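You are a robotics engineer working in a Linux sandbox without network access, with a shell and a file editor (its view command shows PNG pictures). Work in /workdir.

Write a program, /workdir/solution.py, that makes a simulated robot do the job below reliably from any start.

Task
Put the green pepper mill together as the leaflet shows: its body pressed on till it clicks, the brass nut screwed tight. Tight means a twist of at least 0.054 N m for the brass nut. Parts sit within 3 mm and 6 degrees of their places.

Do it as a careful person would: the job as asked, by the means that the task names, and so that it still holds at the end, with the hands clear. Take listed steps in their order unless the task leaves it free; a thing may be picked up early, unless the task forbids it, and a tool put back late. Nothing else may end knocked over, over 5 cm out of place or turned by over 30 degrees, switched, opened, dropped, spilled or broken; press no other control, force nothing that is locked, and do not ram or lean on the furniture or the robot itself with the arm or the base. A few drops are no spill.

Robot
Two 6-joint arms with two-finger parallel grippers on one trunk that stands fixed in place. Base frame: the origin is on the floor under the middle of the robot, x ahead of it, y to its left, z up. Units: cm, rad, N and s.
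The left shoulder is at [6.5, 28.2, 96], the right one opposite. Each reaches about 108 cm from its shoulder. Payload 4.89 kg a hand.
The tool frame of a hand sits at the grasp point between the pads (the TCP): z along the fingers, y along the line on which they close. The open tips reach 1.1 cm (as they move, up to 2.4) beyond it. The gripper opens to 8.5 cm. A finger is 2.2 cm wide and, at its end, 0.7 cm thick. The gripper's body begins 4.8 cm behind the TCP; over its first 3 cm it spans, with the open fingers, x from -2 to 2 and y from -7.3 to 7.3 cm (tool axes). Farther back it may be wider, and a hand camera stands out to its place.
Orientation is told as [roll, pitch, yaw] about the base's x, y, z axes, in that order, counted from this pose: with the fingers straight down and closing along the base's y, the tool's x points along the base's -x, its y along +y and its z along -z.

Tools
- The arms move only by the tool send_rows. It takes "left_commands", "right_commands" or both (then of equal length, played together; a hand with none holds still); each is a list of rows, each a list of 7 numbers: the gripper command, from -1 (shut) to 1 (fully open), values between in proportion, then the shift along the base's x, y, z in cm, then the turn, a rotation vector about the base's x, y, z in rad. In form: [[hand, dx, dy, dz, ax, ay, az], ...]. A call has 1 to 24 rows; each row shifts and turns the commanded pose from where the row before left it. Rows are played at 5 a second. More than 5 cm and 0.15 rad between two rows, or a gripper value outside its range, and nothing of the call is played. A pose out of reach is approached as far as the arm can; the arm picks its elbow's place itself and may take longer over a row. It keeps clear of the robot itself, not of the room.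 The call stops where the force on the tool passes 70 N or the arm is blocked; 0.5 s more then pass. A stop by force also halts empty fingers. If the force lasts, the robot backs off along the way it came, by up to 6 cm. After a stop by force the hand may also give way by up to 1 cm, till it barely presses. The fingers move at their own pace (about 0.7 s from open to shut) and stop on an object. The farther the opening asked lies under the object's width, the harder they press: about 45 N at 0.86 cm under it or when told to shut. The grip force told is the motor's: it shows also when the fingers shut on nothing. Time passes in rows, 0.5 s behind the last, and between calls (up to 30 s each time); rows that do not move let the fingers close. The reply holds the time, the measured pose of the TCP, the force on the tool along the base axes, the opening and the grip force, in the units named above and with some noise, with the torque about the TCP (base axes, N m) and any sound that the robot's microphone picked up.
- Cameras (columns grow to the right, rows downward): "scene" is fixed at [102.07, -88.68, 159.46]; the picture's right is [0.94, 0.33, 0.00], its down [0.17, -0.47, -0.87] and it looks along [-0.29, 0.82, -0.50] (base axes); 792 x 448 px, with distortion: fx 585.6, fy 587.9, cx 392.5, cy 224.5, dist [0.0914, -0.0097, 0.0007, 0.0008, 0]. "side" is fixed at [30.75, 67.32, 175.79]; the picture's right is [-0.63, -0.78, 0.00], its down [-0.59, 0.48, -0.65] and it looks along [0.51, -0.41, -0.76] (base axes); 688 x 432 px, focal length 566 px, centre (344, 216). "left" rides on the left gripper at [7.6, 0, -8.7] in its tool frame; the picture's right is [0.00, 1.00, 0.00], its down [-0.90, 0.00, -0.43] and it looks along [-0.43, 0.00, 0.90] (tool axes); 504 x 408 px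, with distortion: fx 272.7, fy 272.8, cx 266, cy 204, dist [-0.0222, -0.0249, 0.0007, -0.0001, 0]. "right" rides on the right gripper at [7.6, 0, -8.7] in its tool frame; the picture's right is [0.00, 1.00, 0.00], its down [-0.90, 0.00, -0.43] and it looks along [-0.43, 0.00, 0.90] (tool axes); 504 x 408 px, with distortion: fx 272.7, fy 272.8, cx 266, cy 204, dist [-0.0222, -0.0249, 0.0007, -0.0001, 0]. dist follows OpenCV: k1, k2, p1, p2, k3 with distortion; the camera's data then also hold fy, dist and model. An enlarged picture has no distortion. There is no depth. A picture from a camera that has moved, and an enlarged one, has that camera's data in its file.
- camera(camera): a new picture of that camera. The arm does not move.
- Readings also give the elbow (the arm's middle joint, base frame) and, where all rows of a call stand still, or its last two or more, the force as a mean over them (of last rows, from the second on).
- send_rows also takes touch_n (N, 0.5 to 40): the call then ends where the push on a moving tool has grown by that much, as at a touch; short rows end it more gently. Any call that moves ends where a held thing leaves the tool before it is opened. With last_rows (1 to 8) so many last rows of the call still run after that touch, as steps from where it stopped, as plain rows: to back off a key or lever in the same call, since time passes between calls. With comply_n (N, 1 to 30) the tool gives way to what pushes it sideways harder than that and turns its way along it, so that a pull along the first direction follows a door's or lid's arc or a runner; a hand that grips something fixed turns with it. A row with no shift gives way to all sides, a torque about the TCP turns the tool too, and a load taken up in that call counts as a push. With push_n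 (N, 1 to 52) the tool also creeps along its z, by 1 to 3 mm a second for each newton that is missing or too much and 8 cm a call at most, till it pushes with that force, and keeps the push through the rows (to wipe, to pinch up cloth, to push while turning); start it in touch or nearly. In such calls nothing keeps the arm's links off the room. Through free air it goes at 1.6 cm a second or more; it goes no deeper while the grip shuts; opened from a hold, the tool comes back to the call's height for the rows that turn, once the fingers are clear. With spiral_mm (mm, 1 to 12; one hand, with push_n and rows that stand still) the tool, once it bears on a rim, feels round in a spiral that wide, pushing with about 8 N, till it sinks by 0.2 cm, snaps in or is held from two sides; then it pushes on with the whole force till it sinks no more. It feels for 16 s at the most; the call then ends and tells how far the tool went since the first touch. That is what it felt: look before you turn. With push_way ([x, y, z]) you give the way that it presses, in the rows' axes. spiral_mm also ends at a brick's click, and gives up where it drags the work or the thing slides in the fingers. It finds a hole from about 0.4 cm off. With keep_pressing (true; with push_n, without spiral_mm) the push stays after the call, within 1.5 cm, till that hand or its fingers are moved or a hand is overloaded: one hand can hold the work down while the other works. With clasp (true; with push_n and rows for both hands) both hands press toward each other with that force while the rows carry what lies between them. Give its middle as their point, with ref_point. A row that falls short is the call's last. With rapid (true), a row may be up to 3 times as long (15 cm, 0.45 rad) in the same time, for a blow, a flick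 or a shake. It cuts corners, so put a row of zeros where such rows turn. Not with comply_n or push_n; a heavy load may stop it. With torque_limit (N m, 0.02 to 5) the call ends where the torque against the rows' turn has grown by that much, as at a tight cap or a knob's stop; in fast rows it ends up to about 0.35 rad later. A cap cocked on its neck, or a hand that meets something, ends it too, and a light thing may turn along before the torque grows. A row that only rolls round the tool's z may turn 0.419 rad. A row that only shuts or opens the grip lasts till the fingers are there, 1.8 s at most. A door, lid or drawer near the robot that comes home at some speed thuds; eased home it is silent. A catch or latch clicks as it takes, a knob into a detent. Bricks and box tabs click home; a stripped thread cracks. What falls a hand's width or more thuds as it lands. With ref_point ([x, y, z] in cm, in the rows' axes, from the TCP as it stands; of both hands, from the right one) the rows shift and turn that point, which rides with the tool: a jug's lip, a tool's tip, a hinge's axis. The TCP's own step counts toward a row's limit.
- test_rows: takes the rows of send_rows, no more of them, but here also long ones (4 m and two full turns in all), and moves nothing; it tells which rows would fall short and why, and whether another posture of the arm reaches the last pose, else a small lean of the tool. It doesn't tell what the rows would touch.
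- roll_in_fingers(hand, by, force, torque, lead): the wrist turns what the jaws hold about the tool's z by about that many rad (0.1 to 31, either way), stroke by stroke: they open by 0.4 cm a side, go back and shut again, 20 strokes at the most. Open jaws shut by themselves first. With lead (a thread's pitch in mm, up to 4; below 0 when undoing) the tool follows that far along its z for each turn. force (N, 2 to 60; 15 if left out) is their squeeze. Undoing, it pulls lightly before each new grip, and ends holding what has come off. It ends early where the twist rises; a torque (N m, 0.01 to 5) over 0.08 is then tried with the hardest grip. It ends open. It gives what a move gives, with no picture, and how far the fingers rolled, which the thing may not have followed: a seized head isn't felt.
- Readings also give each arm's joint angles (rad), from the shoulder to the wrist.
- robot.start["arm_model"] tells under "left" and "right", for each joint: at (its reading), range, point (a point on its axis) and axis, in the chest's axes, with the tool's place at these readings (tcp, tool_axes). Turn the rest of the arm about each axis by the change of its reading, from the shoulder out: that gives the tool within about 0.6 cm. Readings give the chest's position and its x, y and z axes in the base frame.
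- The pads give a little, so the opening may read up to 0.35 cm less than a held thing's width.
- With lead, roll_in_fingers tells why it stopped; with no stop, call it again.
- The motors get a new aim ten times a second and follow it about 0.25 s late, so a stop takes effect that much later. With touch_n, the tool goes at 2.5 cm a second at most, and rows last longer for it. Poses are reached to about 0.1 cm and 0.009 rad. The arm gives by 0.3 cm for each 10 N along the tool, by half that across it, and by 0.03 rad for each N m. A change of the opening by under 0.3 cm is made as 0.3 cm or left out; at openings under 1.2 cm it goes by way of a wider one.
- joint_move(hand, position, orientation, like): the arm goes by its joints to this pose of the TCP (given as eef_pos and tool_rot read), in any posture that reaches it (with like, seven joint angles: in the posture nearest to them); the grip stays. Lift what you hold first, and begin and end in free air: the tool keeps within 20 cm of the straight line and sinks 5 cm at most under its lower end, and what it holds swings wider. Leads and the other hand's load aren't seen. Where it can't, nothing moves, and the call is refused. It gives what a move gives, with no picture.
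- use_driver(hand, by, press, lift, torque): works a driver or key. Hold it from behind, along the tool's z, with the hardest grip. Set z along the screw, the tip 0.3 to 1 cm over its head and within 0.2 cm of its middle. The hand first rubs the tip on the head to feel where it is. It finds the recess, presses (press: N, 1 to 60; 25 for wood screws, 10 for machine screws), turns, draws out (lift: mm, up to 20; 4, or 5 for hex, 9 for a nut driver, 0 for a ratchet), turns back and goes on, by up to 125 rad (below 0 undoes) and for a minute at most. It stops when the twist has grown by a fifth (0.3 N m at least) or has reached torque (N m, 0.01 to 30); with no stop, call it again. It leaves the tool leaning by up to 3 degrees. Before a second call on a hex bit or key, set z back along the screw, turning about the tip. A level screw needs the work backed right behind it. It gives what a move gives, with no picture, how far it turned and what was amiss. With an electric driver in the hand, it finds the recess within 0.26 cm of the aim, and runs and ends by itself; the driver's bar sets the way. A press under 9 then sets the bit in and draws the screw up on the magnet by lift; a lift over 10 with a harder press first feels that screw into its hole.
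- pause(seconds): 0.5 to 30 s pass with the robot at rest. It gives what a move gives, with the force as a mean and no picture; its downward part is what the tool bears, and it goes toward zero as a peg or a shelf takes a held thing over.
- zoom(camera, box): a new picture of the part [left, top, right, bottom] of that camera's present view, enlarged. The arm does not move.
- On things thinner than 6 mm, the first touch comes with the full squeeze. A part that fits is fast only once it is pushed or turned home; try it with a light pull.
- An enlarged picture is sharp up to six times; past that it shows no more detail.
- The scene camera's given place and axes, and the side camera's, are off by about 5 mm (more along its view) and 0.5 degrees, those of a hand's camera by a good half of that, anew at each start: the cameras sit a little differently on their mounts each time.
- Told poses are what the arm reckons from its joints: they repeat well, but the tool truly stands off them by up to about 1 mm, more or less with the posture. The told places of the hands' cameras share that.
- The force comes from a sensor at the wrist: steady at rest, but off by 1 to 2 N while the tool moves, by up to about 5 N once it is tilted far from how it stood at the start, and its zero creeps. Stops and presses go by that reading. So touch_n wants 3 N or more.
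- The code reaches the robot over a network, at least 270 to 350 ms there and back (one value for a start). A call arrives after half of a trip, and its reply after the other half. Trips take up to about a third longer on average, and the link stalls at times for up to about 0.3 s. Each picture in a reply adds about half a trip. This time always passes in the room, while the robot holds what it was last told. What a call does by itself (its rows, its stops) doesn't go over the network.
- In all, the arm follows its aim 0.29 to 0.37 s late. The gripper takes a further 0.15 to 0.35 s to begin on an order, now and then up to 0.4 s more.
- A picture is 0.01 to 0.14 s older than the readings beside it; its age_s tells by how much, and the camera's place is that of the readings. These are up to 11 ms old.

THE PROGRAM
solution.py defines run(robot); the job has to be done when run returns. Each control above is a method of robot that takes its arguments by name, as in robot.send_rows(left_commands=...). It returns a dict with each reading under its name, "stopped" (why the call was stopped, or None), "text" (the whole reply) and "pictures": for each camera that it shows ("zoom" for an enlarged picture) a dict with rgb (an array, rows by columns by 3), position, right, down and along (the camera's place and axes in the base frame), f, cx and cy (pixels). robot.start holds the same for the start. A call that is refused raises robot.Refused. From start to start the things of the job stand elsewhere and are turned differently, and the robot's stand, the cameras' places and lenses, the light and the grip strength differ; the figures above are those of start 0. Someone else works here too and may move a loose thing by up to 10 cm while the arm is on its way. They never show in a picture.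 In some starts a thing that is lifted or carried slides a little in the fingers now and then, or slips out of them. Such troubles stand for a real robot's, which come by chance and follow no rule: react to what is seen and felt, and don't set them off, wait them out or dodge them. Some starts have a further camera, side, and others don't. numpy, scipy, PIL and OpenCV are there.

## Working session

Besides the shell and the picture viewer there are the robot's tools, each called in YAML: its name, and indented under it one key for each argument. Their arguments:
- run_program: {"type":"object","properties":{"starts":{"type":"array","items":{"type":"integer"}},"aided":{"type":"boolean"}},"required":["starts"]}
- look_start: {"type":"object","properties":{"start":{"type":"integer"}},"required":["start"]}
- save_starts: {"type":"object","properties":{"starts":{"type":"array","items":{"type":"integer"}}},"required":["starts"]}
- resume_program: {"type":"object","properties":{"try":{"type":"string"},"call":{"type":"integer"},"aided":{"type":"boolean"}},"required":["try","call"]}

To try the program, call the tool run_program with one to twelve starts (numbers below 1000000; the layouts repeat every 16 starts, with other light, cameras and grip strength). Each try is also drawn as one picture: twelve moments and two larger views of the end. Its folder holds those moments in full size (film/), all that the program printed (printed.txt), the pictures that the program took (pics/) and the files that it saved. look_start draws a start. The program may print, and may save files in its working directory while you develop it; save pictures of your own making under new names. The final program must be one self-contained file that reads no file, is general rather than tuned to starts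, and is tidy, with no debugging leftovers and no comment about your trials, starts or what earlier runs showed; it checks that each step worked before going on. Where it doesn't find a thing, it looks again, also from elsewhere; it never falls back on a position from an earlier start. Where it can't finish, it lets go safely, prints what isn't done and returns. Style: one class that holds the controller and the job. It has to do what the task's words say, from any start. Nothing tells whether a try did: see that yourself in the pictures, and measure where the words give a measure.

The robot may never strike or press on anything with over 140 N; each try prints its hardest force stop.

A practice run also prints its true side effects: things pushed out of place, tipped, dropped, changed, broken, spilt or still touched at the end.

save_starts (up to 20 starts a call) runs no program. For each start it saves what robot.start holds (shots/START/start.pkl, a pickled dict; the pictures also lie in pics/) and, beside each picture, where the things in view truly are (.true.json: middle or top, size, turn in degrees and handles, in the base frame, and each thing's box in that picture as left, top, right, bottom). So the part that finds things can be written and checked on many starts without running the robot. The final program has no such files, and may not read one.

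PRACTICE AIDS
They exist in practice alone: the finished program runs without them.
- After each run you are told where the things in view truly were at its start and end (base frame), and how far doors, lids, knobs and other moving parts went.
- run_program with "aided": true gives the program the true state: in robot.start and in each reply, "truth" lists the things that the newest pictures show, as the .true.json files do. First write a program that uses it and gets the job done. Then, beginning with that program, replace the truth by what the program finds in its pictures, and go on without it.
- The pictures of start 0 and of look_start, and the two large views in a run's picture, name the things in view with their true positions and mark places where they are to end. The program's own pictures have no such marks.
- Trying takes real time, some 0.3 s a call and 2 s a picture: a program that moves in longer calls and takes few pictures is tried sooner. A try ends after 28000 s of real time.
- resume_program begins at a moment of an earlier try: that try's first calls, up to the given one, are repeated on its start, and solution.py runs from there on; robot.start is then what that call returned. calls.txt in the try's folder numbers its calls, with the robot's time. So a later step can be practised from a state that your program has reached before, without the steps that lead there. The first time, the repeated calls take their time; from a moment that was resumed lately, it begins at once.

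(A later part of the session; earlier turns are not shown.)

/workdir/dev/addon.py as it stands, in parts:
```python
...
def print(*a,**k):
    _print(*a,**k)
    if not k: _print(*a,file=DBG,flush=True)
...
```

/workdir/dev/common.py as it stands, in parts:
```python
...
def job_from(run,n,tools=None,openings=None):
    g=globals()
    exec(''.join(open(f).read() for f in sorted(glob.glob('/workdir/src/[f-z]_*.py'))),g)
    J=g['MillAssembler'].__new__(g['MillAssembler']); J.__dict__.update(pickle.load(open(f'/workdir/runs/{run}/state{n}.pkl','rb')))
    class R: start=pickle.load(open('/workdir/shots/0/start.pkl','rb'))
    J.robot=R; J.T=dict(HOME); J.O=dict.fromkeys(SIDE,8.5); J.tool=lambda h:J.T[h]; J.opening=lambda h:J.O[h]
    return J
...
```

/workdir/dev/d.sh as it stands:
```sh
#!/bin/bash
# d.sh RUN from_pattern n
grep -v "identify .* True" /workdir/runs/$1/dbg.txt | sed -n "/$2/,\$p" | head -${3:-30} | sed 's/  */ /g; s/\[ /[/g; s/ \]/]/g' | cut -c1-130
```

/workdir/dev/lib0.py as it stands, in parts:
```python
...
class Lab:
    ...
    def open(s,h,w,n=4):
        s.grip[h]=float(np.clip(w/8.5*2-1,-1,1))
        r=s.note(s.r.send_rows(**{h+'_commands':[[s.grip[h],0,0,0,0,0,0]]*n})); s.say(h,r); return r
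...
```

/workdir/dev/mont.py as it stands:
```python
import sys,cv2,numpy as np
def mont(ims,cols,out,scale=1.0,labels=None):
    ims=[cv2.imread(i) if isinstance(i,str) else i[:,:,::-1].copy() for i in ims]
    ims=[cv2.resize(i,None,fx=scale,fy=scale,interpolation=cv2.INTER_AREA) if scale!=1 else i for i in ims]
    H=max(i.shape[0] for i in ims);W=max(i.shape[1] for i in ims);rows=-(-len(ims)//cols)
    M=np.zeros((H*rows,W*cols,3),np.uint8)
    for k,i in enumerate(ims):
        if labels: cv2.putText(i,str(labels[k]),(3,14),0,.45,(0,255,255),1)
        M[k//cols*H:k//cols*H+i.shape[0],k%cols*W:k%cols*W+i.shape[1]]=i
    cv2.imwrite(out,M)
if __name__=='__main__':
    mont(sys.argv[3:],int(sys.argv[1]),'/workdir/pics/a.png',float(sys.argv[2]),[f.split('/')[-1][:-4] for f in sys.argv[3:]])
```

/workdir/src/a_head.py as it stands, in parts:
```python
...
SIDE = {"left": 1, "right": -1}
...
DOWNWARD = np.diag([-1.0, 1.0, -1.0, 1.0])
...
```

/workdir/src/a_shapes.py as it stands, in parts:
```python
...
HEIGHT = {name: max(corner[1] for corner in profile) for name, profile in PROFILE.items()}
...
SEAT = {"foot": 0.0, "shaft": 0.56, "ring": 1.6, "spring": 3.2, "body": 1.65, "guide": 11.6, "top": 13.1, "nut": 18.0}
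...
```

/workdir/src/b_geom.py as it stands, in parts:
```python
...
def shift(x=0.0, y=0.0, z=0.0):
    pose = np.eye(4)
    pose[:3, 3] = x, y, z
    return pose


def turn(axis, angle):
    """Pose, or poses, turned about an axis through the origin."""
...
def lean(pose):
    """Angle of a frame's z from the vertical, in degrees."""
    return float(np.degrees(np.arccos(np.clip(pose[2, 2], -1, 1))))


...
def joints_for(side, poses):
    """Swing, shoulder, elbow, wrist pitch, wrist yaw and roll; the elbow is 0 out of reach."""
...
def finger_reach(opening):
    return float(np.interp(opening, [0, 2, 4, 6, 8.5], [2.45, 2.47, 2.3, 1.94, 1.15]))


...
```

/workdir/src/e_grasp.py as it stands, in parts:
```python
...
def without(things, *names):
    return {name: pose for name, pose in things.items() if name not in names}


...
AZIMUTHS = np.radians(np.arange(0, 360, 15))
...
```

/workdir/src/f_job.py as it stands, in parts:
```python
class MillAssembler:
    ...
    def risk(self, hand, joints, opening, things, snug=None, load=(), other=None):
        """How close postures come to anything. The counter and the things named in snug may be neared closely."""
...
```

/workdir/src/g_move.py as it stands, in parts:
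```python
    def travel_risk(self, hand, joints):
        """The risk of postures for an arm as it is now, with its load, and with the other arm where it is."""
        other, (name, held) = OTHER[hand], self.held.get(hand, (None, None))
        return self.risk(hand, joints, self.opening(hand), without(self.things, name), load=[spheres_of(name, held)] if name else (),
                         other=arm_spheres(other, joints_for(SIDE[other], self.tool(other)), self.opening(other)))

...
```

```bash
cd /workdir && cat src/i_steps*; cat dev/addon.py
```

```text
    # ------------------------------------------------------------ handling

    def pick(self, hand, name, hold):
        """Take a loose part with the tool at hold in the part's frame, and lift it."""
        self.park(OTHER[hand])
        self.set_opening(hand, WIDTH[name] + SLACK)
        ready, views = hold @ shift(z=-BACK_OFF), []
        self.go_to_see(hand, {name: self.things[name]}, self.things[name] @ ready, (18, 24), self.things[name] @ hold)
        self.track(hand, name, views, 0.6)
        self.go(hand, self.things[name] @ ready)
        self.track(hand, name, views, 0.3)
        self.slide(hand, self.things[name] @ ready)
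        if not self.slide(hand, self.things[name] @ hold, 0.5, touch_n=6):
            raise RuntimeError(f"the hand met something on its way to the {name}")
        self.track(hand, name, views, 0.1)
        self.slide(hand, self.things[name] @ hold)
        self.set_opening(hand, 0.0)
        if abs(self.opening(hand) - WIDTH[name]) > 0.45:
            raise RuntimeError(f"the fingers didn't get the {name}")
        held = inverted(self.tool(hand)) @ self.things[name]
        self.held[hand] = name, shift(y=-middle(name, held)[1]) @ held
        self.learn_hold(hand)
        self.lift(hand)

    def lift(self, hand):
        """Raise the held part clear of the counter or of the mill."""
        name, held = self.held[hand]
        pose = self.tool(hand) @ held
        clear = SEAT[name] + rise_at_mill(name) if self.is_on_mill(name, pose) else 4 + RADIUS[name] * (lean(pose) > 45)
        self.slide(hand, shift(z=max(self.level + clear - pose[2, 3], 0)) @ self.tool(hand))

    def lower(self, hand, goal, stages):
        """Lower the held part to a pose, in stages (height, step), until it touches; gives how far above it stopped."""
        def move(height, step):
            return self.slide(hand, shift(z=height) @ goal @ inverted(self.held[hand][1]), step, touch_n=4)

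        for count, stage in enumerate(stage for stage in stages if stage[0] < self.height_over(hand, goal) - 0.2):
            if not count or stage == stages[-1]:
                self.check_hold(hand)
                move(self.height_over(hand, goal), 0.2)
            if not move(*stage):
                break
        return self.height_over(hand, goal)

    def height_over(self, hand, goal):
        return (self.tool(hand) @ self.held[hand][1])[2, 3] - goal[2, 3]

    def feel_for_hole(self, hand, goal):
        """Press the held part lightly down the hole's chamfer, or else feel round for it; gives the height left."""
        for search in ({}, {"spiral_mm": 4}):
            if self.height_over(hand, goal) > 0.3:
                self.send(hand, np.zeros((8, 6)), push_n=7, push_way=[0, 0, -1], **search)
        return max(self.height_over(hand, goal), 0.0)

    def release(self, hand):
        """Open the fingers and draw the hand back."""
        name, held = self.held.pop(hand)
        self.things[name] = self.tool(hand) @ held
        self.set_opening(hand, WIDTH[name] + SLACK)
        self.slide(hand, self.tool(hand) @ shift(z=-BACK_OFF))

    def put_down(self, hand, goal):
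        """Set the held part on the counter."""
        self.check_hold(hand)
        name, held = self.held[hand]
        risk, above = self.best_placing(hand, name, inverted(held), shift(z=0.7) @ goal, self.things, False)
        if risk >= RISKY:
            raise RuntimeError(f"the {name} can't be set down there")
        goal = shift(z=-0.7) @ above
        self.go(hand, shift(z=4) @ goal @ inverted(held))
        self.lower(hand, goal, [(1.5, 0.5), (-1.0, 0.12)])
        self.release(hand)
        self.things[name] = goal
        self.track(hand, name, [], 0.3)

    def put_on(self, hand):
        """Lower the held part to its seat on the mill."""
        self.check_hold(hand)
        name, held = self.held[hand]
        risk, seat = self.best_placing(hand, name, inverted(held), self.things["foot"] @ shift(z=SEAT[name]), self.things, True)
        if risk >= RISKY:
            raise RuntimeError(f"the {name} can't be put on as it is held")
        yaw, rise = heading(seat), rise_at_mill(name)

        def goal(ahead=0.0, aside=0.0, twist=0.0):
            return (shift(*self.things["foot"][:3, 3]) @ turn("z", yaw) @ shift(ahead, aside, SEAT[name])
                    @ turn("z", twist))

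        self.locate_mill(hand, shift(z=rise) @ seat @ inverted(held))
        self.go(hand, shift(z=rise) @ goal() @ inverted(held))
        stages = [(rise, 0.5), (rise - 2, 0.5), (max(rise - 5, 1.5), 0.15), (1.5, 0.5), (-0.35, 0.12)]
        for offset in TWISTS if name == "top" else NUDGES:
            short = self.lower(hand, goal(*offset), stages)
            if name == "shaft" and 0.3 < short < 1.5:
                short = self.feel_for_hole(hand, goal())
            if short < -0.28:
                raise RuntimeError(f"there is no seat under the {name}")
            if short < (1.0 if name == "spring" else 0.3):
                return self.release(hand)
            self.slide(hand, shift(z=0.5) @ self.tool(hand))
        raise RuntimeError(f"the {name} stays {short:.1f} cm above its seat")

    def is_seated(self, hand, name):
        """Look whether a part that was let go on the mill sits in its place; it counts as built if so."""
        seat = shift(*self.things["foot"][:3, 3]) @ turn("z", heading(self.things[name])) @ shift(z=SEAT[name])
        pose, support = self.fit_part(name, seat, [self.look(hand, outline_of({name: seat}))], 0.1, tipping=0.02 if name == "shaft" else 0.06)
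        if support < 0.65 * SURE[name] or lean(pose) > 5 or length(middle(name, pose) - middle(name, seat)) > 0.4:
            return False
        self.built.append(name)
        if name == "shaft":
            self.things["foot"] = seat @ shift(z=-SEAT[name])
        self.things[name] = self.things["foot"] @ shift(z=SEAT[name])
        return True

    # ------------------------------------------------------------- the job

    def place_foot(self):
        """Leave the foot where it stands if the mill can be built there, or else move it to a better site."""
        best = (self.site_risk(self.things["foot"]) - 3, None, None, None)
        for spot in self.free_spots("foot", 16):
            risk, hand, hold = self.best_way("foot", self.things, shift(*spot), on_mill=False)
            if hand:
                best = min(best, (risk + self.site_risk(shift(*spot)), hand, hold, shift(*spot)), key=lambda way: way[0])
        _, hand, hold, site = best
        if hand:
            self.pick(hand, "foot", hold)
            self.put_down(hand, site)
        self.built = ["foot"]

    def set_aside(self, name, seat):
        """Move or turn a part so that a hand can take it as its seat needs."""
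        pickups = [(*self.best_pickup(hand, name, hold, self.things), hand) for hold in all_grasps(name) for hand in SIDE]
        pickups = sorted((way for way in pickups if way[0] < RISKY), key=lambda way: way[0])[:12]
        best = (np.inf, None, None, None)
        for cost, goal in self.resting_places(name):
            cost += 2 * self.best_way(name, dict(self.things, **{name: goal}), seat)[0]
            for risk, hold, hand in pickups:
                if cost + risk < best[0]:
                    placing = self.best_placing(hand, name, hold, goal, self.things, False)[0]
                    if placing < RISKY:
                        best = min(best, (cost + risk + placing, hand, hold, goal), key=lambda way: way[0])
        _, hand, hold, goal = best
        if not hand:
            raise RuntimeError(f"no hand can get at the {name}")
        self.pick(hand, name, hold)
        self.put_down(hand, goal)

    def add(self, name):
        """Bring a part to its seat on the mill."""
        seat = self.things["foot"] @ shift(z=SEAT[name])
        if self.is_on_mill(name, self.things[name]):
            hand = max(SIDE, key=lambda hand: self.tool(hand)[0, 3])
            self.locate_mill(hand, self.tool(hand))
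            if self.is_seated(hand, name):
                return
        for moves_left in (2, 1, 0):
            _, hand, hold = self.best_way(name, self.things, seat)
            if hand:
                break
            if not moves_left:
                raise RuntimeError(f"the {name} can't be brought to the mill")
            self.set_aside(name, seat)
        self.pick(hand, name, hold)
        self.put_on(hand)
        if not self.is_seated(hand, name):
            raise RuntimeError(f"the {name} doesn't sit right")

    def press_body(self):
        """Press on the body's rim with two fingertips until it clicks."""
        opening = 3.3
        press = shift(z=SEAT["body"] + HEIGHT["body"] + finger_reach(opening)) @ turn("z", AZIMUTHS) @ DOWNWARD
        options = []
        for hand in SIDE:
            joints = joints_for(SIDE[hand], shift(*self.things["foot"][:3, 3]) @ np.array([press, shift(z=8) @ press]))
            risks = self.risk(hand, joints, opening, without(self.things, *self.built)).max(0)
            travel = length((joints[1] - joints_for(SIDE[hand], self.tool(hand))) * JOINT_LEVER)
            options += [(cost, hand, k) for k, cost in enumerate(risks + 0.004 * travel)]
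        _, hand, k = min(options)
        self.park(OTHER[hand])
        self.set_opening(hand, opening)
        self.go_to_see(hand, self.mill(), shift(*self.things["foot"][:3, 3] + 8 * UP) @ press[k])
        self.track(hand, "foot", [], 0.4)
        pose = shift(*self.things["foot"][:3, 3]) @ press[k]
        self.go(hand, shift(z=8) @ pose)
        self.slide(hand, shift(z=0.6) @ pose, 0.5, touch_n=5)
        self.slide(hand, shift(z=-0.4) @ pose, 0.12, touch_n=4)
        on_rim = abs(self.tool(hand)[2, 3] - pose[2, 3]) < 0.5
        clicked = on_rim and any(self.push(hand, force) for force in (32, 42))
        self.slide(hand, shift(z=8) @ pose)
        if not clicked:
            raise RuntimeError("the body didn't click")

    def push(self, hand, force):
        self.send(hand, np.zeros((12, 6)), push_n=force)
        return "snap" in self.reading["text"]

    def tighten(self):
        """Hold the top with one hand and screw the nut down with the other."""
        site = shift(*self.things["foot"][:3, 3])
        _, hand, over, hold = self.best_pair(site, self.things)
        if not hand:
            raise RuntimeError("the two hands can't both reach the mill")
        over, hold, holder = inverted(site) @ over, inverted(site) @ hold, OTHER[hand]
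        self.park(hand)
        self.set_opening(holder, FULL_OPENING - 1)
        self.locate_mill(holder, site @ hold @ shift(z=-BACK_OFF))
        hold = shift(*self.things["foot"][:3, 3]) @ hold
        self.go(holder, hold @ shift(z=-BACK_OFF))
        if not self.slide(holder, hold, 0.5, touch_n=6):
            raise RuntimeError("the hand met something on its way to the top")
        self.set_opening(holder, 0.0)
        if abs(self.opening(holder) - WIDTH["top"]) > 0.45:
            raise RuntimeError("the fingers didn't get the top")
        self.set_opening(hand, WIDTH["nut"] + SLACK)
        self.screw_nut(hand, over)
        self.let_go(holder)

    def screw_nut(self, hand, over):
        """Run the nut down, feel that it is tight, and turn the shaft back to the middle of its play in the top."""
        self.go(hand, shift(*self.things["foot"][:3, 3]) @ over @ shift(z=-4))
        views, nut = [], self.mill()["nut"]

        def grip():
            return shift(*nut[:3, 3] - SEAT["nut"] * UP) @ over

        for way in (4, 0):
            self.slide(hand, grip() @ shift(z=-way), 0.5, touch_n=5)
            views.append(self.look(hand, outline_of({"nut": nut})))
            nut, _ = fit(turned_shape(("nut", 0.0)), nut, views, (0.2, 0.2, 0.2, 0, 0, 0))
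        self.slide(hand, grip())
        if not any("twist" in str(self.act("roll_in_fingers", hand=hand, by=31.0, force=15, torque=0.08, lead=PITCH)["stopped"])
                   for _ in range(6)):
            raise RuntimeError("the nut turns without getting tight")
        self.set_opening(hand, 0.0)
        if abs(self.opening(hand) - WIDTH["nut"]) > 0.45:
            raise RuntimeError("the fingers didn't get the nut")
        slack = self.twist(hand, 0.0)
        if not any(self.twist(hand, -0.06) > slack + 0.1 for _ in range(12)):
            raise RuntimeError("the nut doesn't feel tight")
        self.twist(hand, 0.12), self.twist(hand, 0.12)
        self.let_go(hand)

    def twist(self, hand, angle):
        """Turn the tool about the vertical; gives the torque on it after that."""
        self.send(hand, [[0, 0, 0, 0, 0, angle]] + [[0] * 6] * 4)
        return self.reading[hand + "_torque"][2]

    def let_go(self, hand):
        """Open the fingers a little, and draw the hand back."""
        self.set_opening(hand, self.opening(hand) + SLACK)
        self.slide(hand, self.tool(hand) @ shift(z=-BACK_OFF), 1.0)

    def clear_hands(self):
        """Set down what is held, and take both hands away."""
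        for hand in sorted(SIDE, key=lambda hand: -self.tool(hand)[2, 3]):
            if hand in self.held:
                name, held = self.held[hand]
                self.lift(hand)
                ways = [(cost + self.best_placing(hand, name, inverted(held), shift(z=0.7) @ goal, self.things, False)[0], goal)
                        for cost, goal in self.resting_places(name)]
                self.put_down(hand, min(ways, key=lambda way: way[0])[1])
            elif self.tool(hand)[2, 3] < self.level + SHAFT_TIP + 4:
                self.let_go(hand)
        for hand in SIDE:
            self.park(hand)

    def attempt(self, step, *arguments):
        """Do a step; if it fails, clear the hands, find everything anew and try again."""
        for count in range(ATTEMPTS):
            try:
                if count:
                    self.clear_hands()
                    if step != self.map_counter:
                        self.take_stock("right" if count % 2 else "left")
                return step(*arguments)
            except (RuntimeError, self.robot.Refused) as trouble:
                print(f"Trouble: {trouble}.")
        raise RuntimeError("no attempt is left")

    def assemble(self):
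        steps = [("find the parts", self.map_counter), ("place the foot", self.place_foot)]
        for name in ORDER:
            steps.append((f"put on the {name}", self.add, name))
            if name == "body":
                steps.append(("press the body home", self.press_body))
        steps.append(("tighten the nut", self.tighten))
        try:
            while steps:
                self.attempt(*steps[0][1:])
                del steps[0]
        except RuntimeError:
            print("Not done: " + ", ".join(step[0] for step in steps) + ".")
        self.attempt(self.clear_hands)


def run(robot):
    MillAssembler(robot).assemble()

# ---- development add-on
import pickle, time, traceback
np.set_printoptions(precision=2, suppress=True, linewidth=200)
TRUE_NAME={'mill foot':'foot','mill shaft':'shaft','grinding ring':'ring','mill spring':'spring','green mill body':'body','shaft guide':'guide','green mill top':'top','brass nut':'nut','shaft rack':'rack'}
LOG=[]; TRUTH={}; FITS=[]
DBG=open('dbg.txt','w')
def P(*a): print(*a,file=DBG,flush=True)
_print=print
def print(*a,**k):
    _print(*a,**k)
    if not k: _print(*a,file=DBG,flush=True)
_fit=fit
def fit(shape,pose,views,spread,pivot=None,hiders=()):
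    out=_fit(shape,pose,views,spread,pivot,hiders)
    FITS.append(out[1])
    v=views[-1]
    if 'idx' in v:
        pts=shown_edges(shape,out[0],v,hiders)[0]; c,r,_=project(v,pts)
        e=LOG[v['idx']]
        if out[1]>=e.get('support',-1)-.0: e['support']=out[1]; e['edge']=np.c_[c,r].astype(np.float32)
    return out
class Spy:
    def __init__(s,robot): s._r=robot; s.start=robot.start; s.Refused=robot.Refused; s.n=0
    def __getattr__(s,k):
        f=getattr(s._r,k)
        def g(**a):
            r=f(**a); s.n+=1
            tr=r.get('truth')
            if tr:
                for t in (tr['things'] if isinstance(tr,dict) else tr):
                    if t['name'] in TRUE_NAME: TRUTH[TRUE_NAME[t['name']]]=dict(t,n=s.n)
            if k=='roll_in_fingers': P('      rolled',r['text'].split('fingers rolled:')[-1][:24].replace('\n',' '),r[a['hand']+'_eef_pos'])
            if 'heard' in r['text']: P('      heard',r['text'].split('heard')[1][:60].split('\n')[0])
            if r.get('stopped') and 'as much as was asked' not in r['stopped']: P('      stopped',k,r['stopped'][:150])
            return r
        return g
class Dev(MillAssembler):
    tag=''
    def T(s): return f"[{s.robot.n}|{s.reading['t']:.0f}]"
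    def err(s,name,pose=None):
        t=TRUTH.get(name)
        if not t: return ''
        pose=s.things.get(name) if pose is None else pose
        if pose is None: return f"true {t['centre']}"
        return f"err{middle(name,pose)-t['centre']} lean {lean(pose):.0f}/{t.get('tilt')}"+('' if t['n']==s.robot.n else ' (old)')
    def look(s,hand,things=None,margin=.8):
        v=super().look(hand,things,margin); v['idx']=len(LOG)
        LOG.append(dict({k:v[k] for k in ('f','cx','cy','told','pose','tool','opening','counter tones')},jpg=cv2.imencode('.png',v['rgb'])[1],hand=hand,n=s.robot.n,tag=traceback.extract_stack()[-2].name.replace('picture_of_',''),truth=dict(TRUTH),things=dict(s.things),held=dict(s.held),built=list(s.built)))
        return v
    def identify(s,hand,name,views):
        del FITS[:]; n=len(LOG); ok=super().identify(hand,name,views)
        P(s.T(),'identify',name,ok,f'#{n}+{len(LOG)-n}',np.sort(FITS)[::-1][:3],s.err(name)); return ok
    def track(s,hand,name,views,reach):
        del FITS[:]
        try: super().track(hand,name,views,reach)
        finally: P('    track',name,f'#{len(LOG)-1}',np.array(FITS),s.err(name))
    def check_hold(s,hand):
        del FITS[:]; b=s.held[hand][1]; r=super().check_hold(hand); n,a=s.held[hand]
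        P('    hold',f'#{len(LOG)-1}',np.array(FITS),'SLID' if length(middle(n,a)-middle(n,b))>.06 or length(rotation_between(a,b))>.02 else '',middle(n,a)-middle(n,b),f'{np.degrees(length(rotation_between(a,b))):.1f}',s.err(n,s.tool(hand)@a)); return r
    def pick(s,hand,name,hold):
        t=s.things[name]@hold
        P(s.T(),'pick',name,hand,f'tilt {180-lean(hold):.0f} world {180-lean(t):.0f}',t[:3,3]); super().pick(hand,name,hold); P('    opening',s.reading[hand+'_opening'],s.reading[hand+'_grip_force'])
    def lower(s,hand,goal,careful):
        r=super().lower(hand,goal,careful); P('  ',s.T(),f'lowered, short {r:.2f}',s.reading[hand+'_wrist_force'],goal[:3,3]); return r
    def feel_for_hole(s,hand,goal):
        r=super().feel_for_hole(hand,goal); P('  ',s.T(),f'felt, short {r:.2f}',s.reading[hand+'_wrist_force']); return r
    def twist(s,hand,a):
        r=super().twist(hand,a); P('    twist',a,s.reading[hand+'_torque']); return r
    def is_seated(s,hand,name):
        del FITS[:]; r=super().is_seated(hand,name); P('  ',s.T(),'seated',name,r,f'#{len(LOG)-1}',np.array(FITS),s.err(name)); return r
    def attempt(s,step,*a):
        P(s.T(),'==',step.__name__,*a); r=super().attempt(step,*a)
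        pickle.dump({k:v for k,v in s.__dict__.items() if k not in('robot','reading','imprint')},open(f'state{s.robot.n}.pkl','wb')); return r
def run(robot):
    job=Dev(Spy(robot))
    try: job.assemble()
    except Exception: P(traceback.format_exc()); _print('CRASH')
    finally: pickle.dump(LOG,open('log.pkl','wb'))
```

```bash
cd /workdir && cat dev/common.py dev/show.py dev/sub.py; for s in 0 2 3; do echo "--- $s"; dev/d.sh 026_start$s "== tighten" 40; done
```

```text
import pickle,sys,time,glob
sys.path.insert(0,'/workdir/dev')
from mont import mont
for f in sorted(glob.glob('/workdir/src/[a-e]_*.py')): exec(compile(open(f).read(),f,'exec'))
np.set_printoptions(precision=2,suppress=True,linewidth=170)
def asview(p,fix=np.eye(4)):
    v=dict(p); T=np.eye(4); T[:3,:]=np.stack([p['right'],p['down'],p['along'],p['position']],-1)
    T[:3,:3]=Rotation.from_matrix(T[:3,:3]).as_matrix()
    v['told']=T; v['pose']=T@fix
    if 'tool' not in v:
        v['hand']=h=p['cam']
        if h in SIDE: P,R,o=p['arm_'+h]; t=np.eye(4); t[:3,:3]=R; t[:3,3]=P; v['tool']=t; v['opening']=o
    if p.get('dist') is not None:
        K=np.array([[p['f'],0,p['cx']-.5],[0,p.get('fy',p['f']),p['cy']-.5],[0,0,1]]); K2=K.copy(); K2[1,1]=p['f']
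        v['rgb']=cv2.undistort(p['rgb'],K,np.array(p['dist']),None,K2)
    return v
def load(r): return [asview(p) for p in pickle.load(open(f'/workdir/runs/{r}/log.pkl','rb'))]
def overlay(v,shape,pose,hiders=(),scale=1,gamma=.75,col=(255,0,0)):
    im=(255*(v['rgb']/255.)**gamma).astype(np.uint8)
    if scale!=1: im=cv2.resize(im,None,fx=scale,fy=scale,interpolation=cv2.INTER_CUBIC)
    P,_=shown_edges(shape,pose,v,hiders); c,r,_=project(v,P)
    for a,b in zip(c,r): cv2.circle(im,(int(((a+.5)*scale-.5)*16),int(((b+.5)*scale-.5)*16)),20,col,-1,cv2.LINE_AA,4)
    return im
NAME={'mill foot':'foot','mill shaft':'shaft','grinding ring':'ring','mill spring':'spring','green mill body':'body','shaft guide':'guide','green mill top':'top','brass nut':'nut','shaft rack':'rack'}
def survey(s):
    cal=pickle.load(open('/workdir/dev/cal.pkl','rb')); l=load(f'016_start{s}')
    for v in l: v['pose']=v['told']@cal[s,v['hand'],'full'][0]
    return [v for v in l if v['tag'].startswith('full')],l[-1]['truth']
def log(r):
    L=pickle.load(open(f'/workdir/runs/{r}/log.pkl','rb'))
    for v in L:
        v['rgb']=cv2.imdecode(v['jpg'],1); v['hiders']=hand_solids(v['tool'],v['opening'])
    return L
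def crop(im,c,r,half,scale=1):
    im=np.pad(im,((half,half),(half,half),(0,0))); c,r=int(np.clip(c,0,im.shape[1]-2*half)),int(np.clip(r,0,im.shape[0]-2*half)); return im[r:r+2*half,c:c+2*half]
def job_from(run,n,tools=None,openings=None):
    g=globals()
    exec(''.join(open(f).read() for f in sorted(glob.glob('/workdir/src/[f-z]_*.py'))),g)
    J=g['MillAssembler'].__new__(g['MillAssembler']); J.__dict__.update(pickle.load(open(f'/workdir/runs/{run}/state{n}.pkl','rb')))
    class R: start=pickle.load(open('/workdir/shots/0/start.pkl','rb'))
    J.robot=R; J.T=dict(HOME); J.O=dict.fromkeys(SIDE,8.5); J.tool=lambda h:J.T[h]; J.opening=lambda h:J.O[h]
    return J
def surveyed(r):
    L=log(r); V=[]
    for h,a in (('right',0),('left',6)):
        vs=L[a:a+5]; later=[v for v in L[a+6:] if v['hand']==h and v['counter tones'] is not None]
        if later:
            w=later[0]; E=inverted(w['told'])@w['pose']; ct=w['counter tones']
        else:
            E,lev,_=calibrate(vs,90); grid=level_grid(np.arange(68, 88, 0.5), np.arange(-20, 20, 0.5), 90)
            ct=np.median(np.concatenate([x[y] for x,y in (from_above(v,tones(v),grid) for v in vs)]),0)
        for v in vs: v['pose']=v['told']@E; v['counter tones']=ct
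        V+=vs
    return L,V
# usage: show.py run idx [idx...]  -> pics/a.png with fitted edges
import sys,pickle,cv2,numpy as np
sys.path.insert(0,'/workdir/dev'); from mont import mont
a=sys.argv[1:]; ims=[]; lab=[]; raw=False
for x in a:
    if x=='raw': raw=True; continue
    if not x.replace('-','').isdigit(): L=pickle.load(open(f'/workdir/runs/{x}/log.pkl','rb')); run=x; continue
    e=L[int(x)]; im=(255*(cv2.imdecode(e['jpg'],1)/255.)**.75).astype(np.uint8)
    for c,r in e.get('edge',()) if not raw else (): cv2.circle(im,(int(c*16),int(r*16)),16,(255,0,0),-1,cv2.LINE_AA,4)
    ims.append(im); lab.append(f"{run[4:]} #{x} {e['hand'][0]} {e['tag'][:26]} {e.get('support',0):.2f}")
n=len(ims); mont(ims,min(n,3) if n<7 else 4,'/workdir/pics/a.png',1 if n<7 else .75,lab)
def sub(f,*pairs):
    s=open(f).read()
    for a,b in pairs:
        assert a in s,(f,a)
        s=s.replace(a,b)
    open(f,'w').write(s)
--- 0
[286|538] == tighten
 track foot #99 [0.51 0.51] err[-0.22 -0.05 0.06] lean 0/0
 track foot #100 [0.43 0.42] err[-0.16 -0.03 0.05] lean 0/0
 rolled 18.326 strokes: 7 [73.56, 12.01, 110.68]
 rolled 15.708 strokes: 6 [73.59, 11.97, 110.48]
 rolled 3.979 strokes: 4 stoppe [73.57, 12.01, 110.48]
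 stopped roll_in_fingers the twist at the wrist rose to the torque asked for
 twist 0.0 [0.05, 0.08, 0.02]
 twist -0.06 [0.04, 0.06, 0.07]
 twist -0.06 [0.03, 0.05, 0.1]
 twist -0.06 [0.05, 0.03, 0.16]
 twist 0.12 [0.11, 0.03, 0.07]
 twist 0.12 [0.05, 0.03, 0.01]
[316|757] == clear_hands
--- 2
[305|581] == tighten
 track foot #103 [0.41 0.41] err[0.28 -0.18 -0.09] lean 0/0
 track foot #104 [0.45 0.43] err[0.06 -0.02 -0.03] lean 0/0
 rolled 18.326 strokes: 7 [67.71, -10.8, 110.67]
 rolled 15.708 strokes: 6 [67.79, -10.81, 110.61]
 rolled 4.084 strokes: 4 stoppe [67.81, -10.79, 110.57]
 stopped roll_in_fingers the twist at the wrist rose to the torque asked for
 twist 0.0 [-0.13, -0.03, -0.01]
 twist -0.06 [-0.07, -0.01, 0.07]
 twist -0.06 [-0.07, 0.03, 0.11]
 twist 0.12 [-0.13, 0.01, 0.01]
 twist 0.12 [-0.07, 0.03, 0.02]
[335|798] == clear_hands
--- 3
[349|599] == tighten
 track foot #119 [0.46 0.46] err[-0.05 0.07 0.19] lean 0/0
 track foot #120 [0.45 0.49] err[-0.01 0.02 0.2] lean 0/0
 rolled 18.151 strokes: 7 [75.6, -20.07, 110.84]
 rolled 15.708 strokes: 6 [75.64, -20.08, 110.61]
 rolled 4.119 strokes: 4 stoppe [75.65, -20.02, 110.55]
 stopped roll_in_fingers the twist at the wrist rose to the torque asked for
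 twist 0.0 [0.13, 0.06, 0.0]
 twist -0.06 [0.09, 0.07, 0.06]
 twist -0.06 [0.09, 0.02, 0.1]
 twist -0.06 [0.09, 0.01, 0.1]
 twist -0.06 [0.13, -0.01, 0.12]
 twist 0.12 [0.09, 0.04, 0.02]
 twist 0.12 [0.06, 0.07, 0.01]
[380|816] == clear_hands
```

```bash
cd /workdir && dev/d.sh 026_start1 "== add shaft" 45; echo; dev/d.sh 026_start4 "== add body" 40
```

```text
[35|60] == add shaft
[35|60] pick shaft right tilt 40 world 40 [74.63 -10.04 98.88]
 track shaft #20 [0.59 0.59] err[-0.28 -0.19 0.26] lean 0/0
 track shaft #21 [0.51 0.47] err[-0.16 -0.14 0.12] lean 0/0
 track shaft #22 [0.49 0.48] err[-0.15 -0.13 0.11] lean 0/0
 opening 0.6 30.7
 hold #24 [0.26 0.26 0.28] [0. -0. 0.] 0.0 err[-0.12 -0.14 2.08] lean 0/0
 track foot #25 [0.83 0.83] err[-0.23 -0.2 0.18] lean 0/0
 track foot #26 [0.83 0.84] err[-0.21 -0.2 0.17] lean 0/0
 hold #27 [0.26 0.3 0.3] [-0. -0. -0.] 0.1 err[-0.12 -0.16 2.] lean 0/0
 [60|113] lowered, short 1.85 [0.4, 2.6, -0.1] [71.09 -0.2 90.73]
 hold #28 [0.24 0.25 0.28] [-0. 0. -0.] 0.0 err[-0.18 -0.19 2.08] lean 0/0
 [64|118] lowered, short 1.84 [-0.1, 1.3, 0.7] [71.09 -0.2 90.73]
 hold #29 [0.23 0.25 0.3] [0. -0. 0.] 0.0 err[-0.2 -0.19 2.09] lean 0/0
 [68|123] lowered, short 1.86 [-0.3, 2.3, -0.2] [71.19 -0.18 90.73]
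 hold #30 [0.24 0.27 0.28] [-0. 0. -0.] 0.0 err[-0.13 -0.19 2.1] lean 0/0
 [72|128] lowered, short 1.86 [0.2, 3.1, 0.5] [71. -0.23 90.73]
 hold #31 [0.23 0.26 0.29] [0. -0. 0.] 0.0 err[-0.11 -0.12 2.06] lean 0/0
 [76|134] lowered, short 1.85 [1.3, 1.6, 0.7] [71.07 -0.11 90.73]
 hold #32 [0.23 0.25 0.27] [-0. -0. -0.] 0.0 err[-0.11 -0.14 2.07] lean 0/0
 [80|139] lowered, short 1.85 [1.0, 2.8, 0.5] [71.12 -0.3 90.73]
Trouble: the shaft stays 1.9 cm above its seat.
 hold #33 [0.26 0.29 0.29] [-0. 0. -0.] 0.0 err[-0.11 -0.13 2.05] lean 0/0
Trouble: the shaft can't be set down there.
 hold #34 [0.26 0.29 0.3] [-0. 0. -0.] 0.0 err[-0.11 -0.14 2.05] lean 0/0
Trouble: the shaft can't be set down there.
 hold #35 [0.26 0.29 0.31] [-0. 0. -0.] 0.0 err[-0.11 -0.13 2.05] lean 0/0
Trouble: the shaft can't be set down there.
 hold #36 [0.27 0.3 0.29] [-0. 0. -0.] 0.0 err[-0.11 -0.13 2.05] lean 0/0
Trouble: the shaft can't be set down there.
Not done: put on the shaft, put on the ring, put on the spring, put on the body, press the body home, put on the guide, put on the
[89|148] == clear_hands
 hold #37 [0.27 0.29 0.29] [-0. -0. -0.] 0.0 err[-0.11 -0.14 2.05] lean 0/0
Trouble: the shaft can't be set down there.
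 hold #38 [0.26 0.3 0.3] [-0. 0. -0.] 0.0 err[-0.11 -0.14 2.06] lean 0/0
Trouble: the shaft can't be set down there.
 hold #39 [0.27 0.28 0.29] [-0. 0. -0.] 0.0 err[-0.11 -0.14 2.06] lean 0/0
Trouble: the shaft can't be set down there.
 hold #40 [0.26 0.29 0.28] [-0. 0. -0.] 0.0 err[-0.11 -0.12 2.06] lean 0/0
Trouble: the shaft can't be set down there.
 hold #41 [0.26 0.3 0.28] [-0. 0. -0.] 0.0 err[-0.11 -0.12 2.06] lean 0/0
Trouble: the shaft can't be set down there.
Traceback (most recent call last):
 File "solution.py", line 1637, in run
 try: job.assemble()

[184|354] == add body
[184|354] pick body left tilt 50 world 41 [83.74 14.76 93.32]
 track body #77 [0.72 0.72] err[-0.04 0.02 0.02] lean 91/91
 track body #78 [0.75 0.88] err[-0.03 0.01 -0.] lean 91/91
 track body #79 [0.75 0.82] err[-0.03 0.01 0.01] lean 91/91
 opening 4.08 32.6
 hold #81 [0.96 0.96 0.96] [0. -0. 0.] 0.0 err[0.02 0.04 -0.06] lean 91/91
 track foot #82 [0.45 0.45] err[-0.11 0.01 0.08] lean 0/0
 track foot #83 [0.48 0.52] err[-0.07 -0.02 0.04] lean 0/0
 hold #84 [0.79 0.81 0.81] [-0.01 0.01 0.] 0.1 err[-0.01 -0. -0.04] lean 1/1
 hold #85 [0.83 0.85 0.86] [-0. -0.01 0.01] 0.2 err[-0.02 -0.05 0.01] lean 1/0
 [214|419] lowered, short 0.03 [-0.2, 1.4, 1.1] [75.43 -0.82 91.69]
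 [217|422] seated body True #86 [0.68] err[0.03 -0.02 -0.01] lean 0/0
[217|422] == press_body
 track foot #87 [0.64 0.64] err[0.23 -0.1 0.1] lean 0/0
Trouble: the right arm can't go there.
 track foot #97 [0.59 0.59] err[0.21 -0.07 0.15] lean 0/0
Trouble: the right arm can't go there.
 track foot #107 [0.62 0.63] err[0.2 -0.04 0.12] lean 0/0
Trouble: the right arm can't go there.
 track foot #117 [0.59 0.59] err[0.23 -0.11 0.1] lean 0/0
Trouble: the right arm can't go there.
 track foot #127 [0.64 0.63] err[0.27 -0.11 0.1] lean 0/0
Trouble: the right arm can't go there.
Not done: press the body home, put on the guide, put on the top, put on the nut, tighten the nut.
[295|572] == clear_hands
```

```bash
cd /workdir && python dev/show.py 026_start1 22 23 24 27 28 33 && cat runs/026_start1/calls.txt | sed -n 36,56p | cut -c1-220
```

```text
36 72.7 s send_rows
37 74.8 s send_rows
38 79.2 s send_rows
39 79.6 s zoom
40 81.9 s send_rows
41 82.3 s zoom
42 83.9 s send_rows
43 87.5 s send_rows
44 87.9 s zoom
45 89.5 s send_rows
46 91.1 s send_rows
47 91.5 s zoom
48 93.4 s send_rows
49 93.8 s zoom
50 95.9 s send_rows
51 98.4 s send_rows
52 98.8 s zoom
53 101.9 s send_rows
54 103.3 s send_rows
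55 103.6 s zoom
56 106.0 s send_rows
```

View /workdir/pics/a.png

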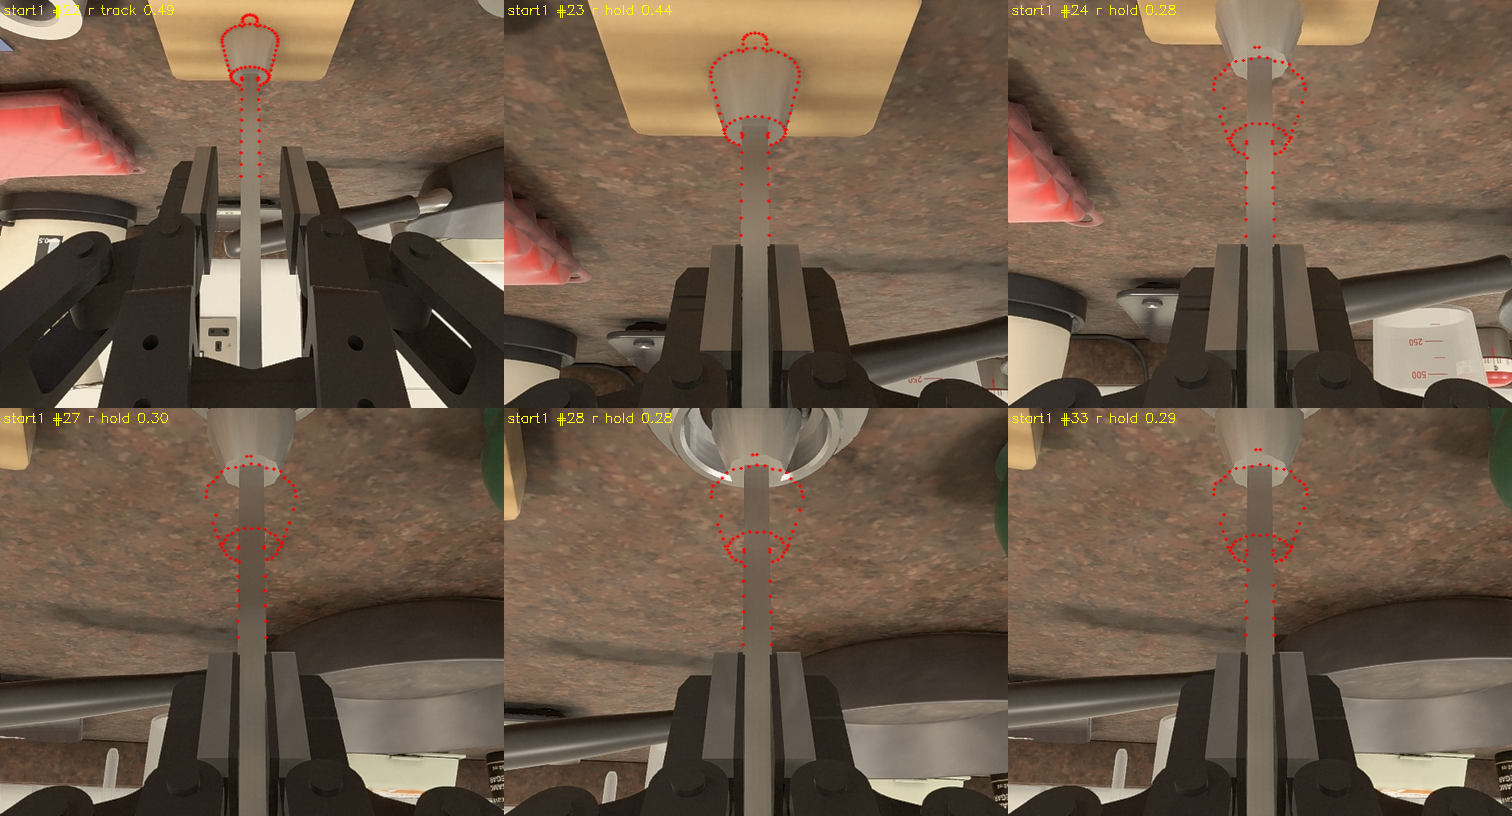

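```bash
cd /workdir && ls runs/026_start4/*.pkl runs/026_start5/*.pkl; cat > /tmp/t.py <<'E'
exec(open('/workdir/dev/common.py').read())
J=job_from('026_start4',217)
print({k:(v[:3,3],round(lean(v))) for k,v in J.things.items()},J.built,J.held,J.edge)
opening=3.3
press = shift(z=SEAT["body"] + HEIGHT["body"] + finger_reach(opening)) @ turn("z", AZIMUTHS) @ DOWNWARD
for hand in SIDE:
    J.O[hand]=3.3
    joints = joints_for(SIDE[hand], shift(*J.things["foot"][:3, 3]) @ np.array([press, shift(z=8) @ press]))
    print(hand,J.risk(hand, joints, opening, without(J.things, *J.built)).round(0))
    print(J.travel_risk(hand,joints[1]).round(0))
E
python /tmp/t.py; dev/d.sh 026_start5 "== add spring" 30; grep -h "hold #" runs/026_start[02345]/dbg.txt | awk '{print $3,$4,$5}' | tr -d '[]' | awk '{print $1}' | sort -n | head -30 | tr '\n' ' '
```

```text
runs/026_start4/log.pkl
runs/026_start4/state116.pkl
runs/026_start4/state151.pkl
runs/026_start4/state184.pkl
runs/026_start4/state217.pkl
runs/026_start4/state296.pkl
runs/026_start4/state48.pkl
runs/026_start4/state86.pkl
runs/026_start5/log.pkl
runs/026_start5/state119.pkl
runs/026_start5/state225.pkl
runs/026_start5/state35.pkl
runs/026_start5/state60.pkl
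runs/026_start5/state89.pkl
{'rack': (array([ 82.  , -15.75,  90.13]), 0), 'shaft': (array([75.43, -0.82, 90.6 ]), 0), 'top': (array([ 72.25, -12.12,  90.05]), 0), 'guide': (array([71.06, 17.12, 90.21]), 0), 'ring': (array([75.43, -0.82, 91.64]), 0), 'nut': (array([73.23,  4.06, 90.25]), 0), 'spring': (array([75.43, -0.82, 93.24]), 0), 'body': (array([75.43, -0.82, 91.69]), 0), 'foot': (array([75.43, -0.82, 90.04]), 0)} ['foot', 'shaft', 'ring', 'spring', 'body'] {} 67.5
left [[    0.     0.     0.     0.     0.     0.     0.     0.     0.     0. 10000. 10000.     0.     0.     0.     0.     0.     0.     0.     0.     0.     0.     0.
      0.]
 [10000. 10000. 10000. 10000. 10000. 10000. 10000. 10000. 10000. 10000. 10000. 10000. 10000. 10000. 10000. 10000. 10000. 10000. 10000. 10000. 10000. 10000. 10000.
  10000.]]
[10000. 10000. 10000. 10000. 10000. 10000. 10000. 10000. 10000. 10000. 10000. 10000. 10000. 10000. 10000. 10000. 10000. 10000. 10000. 10000. 10000. 10000. 10000. 10000.]
right [[    0.     0.     0.     0.     0.     0.     0.     0.     0.     0.     0.     0.     1. 10000. 10000.     0.     0.     0.     0.     0.     0.     0.     0.
      0.]
 [   11.    11.    11.    11.    11.    11.    11.    11.    11.    11.    11.    11.    11. 10000. 10000.    11.    11.    11.    11.    11.    11.    11.    11.
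     11.]]
[   11.    11.    11.    11.    11.    11.    11.    11.    11.    11.    11.    11.    11. 10000. 10000.    11.    11.    11.    11.    11.    11.    11.    11.    11.]
[119|214] == add spring
[119|214] pick spring right tilt 0 world 0 [62.62 -2.21 92.98]
 track spring #50 [0.75 0.74] err[0.21 0.2 -0.24] lean 0/0
 track spring #51 [0.71 0.77] err[0.2 0.08 -0.23] lean 0/0
 track spring #52 [0.71 0.72] err[0.2 0.07 -0.24] lean 0/0
 opening 1.48 38.0
 hold #54 [0.61 0.9 0.91] SLID [0.03 -0. -0.42] 0.0 err[0.15 0.01 0.13] lean 0/0
 hold #55 [0.9 0.91 0.88] [0.01 0.01 0.] 0.0 err[0.16 0.01 0.16] lean 0/0
 [137|243] lowered, short 3.90 [-0.1, 0.2, 1.4] [60. -11. 90.02]
 track spring #56 [0.82 0.81] err[0.25 0. -0.11] lean 0/0
[140|247] pick spring right tilt 42 world 42 [59.33 -11.51 93.16]
 track spring #57 [0.53 0.52] err[0.23 0.07 -0.15] lean 0/0
 track spring #58 [0.41 0.3] err[0.23 0.07 -0.15] lean 0/0
Trouble: the spring isn't where it was.
Trouble: no hand can get at the spring.
Trouble: no hand can get at the spring.
Trouble: no hand can get at the spring.
Trouble: no hand can get at the spring.
Not done: put on the spring, put on the body, press the body home, put on the guide, put on the top, put on the nut, tighten the n
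[224|389] == clear_hands
0.38 0.48 0.61 0.65 0.66 0.68 0.69 0.69 0.7 0.7 0.7 0.71 0.71 0.71 0.71 0.71 0.72 0.72 0.72 0.73 0.73 0.74 0.74 0.75 0.75 0.75 0.76 0.76 0.76 0.76 
```

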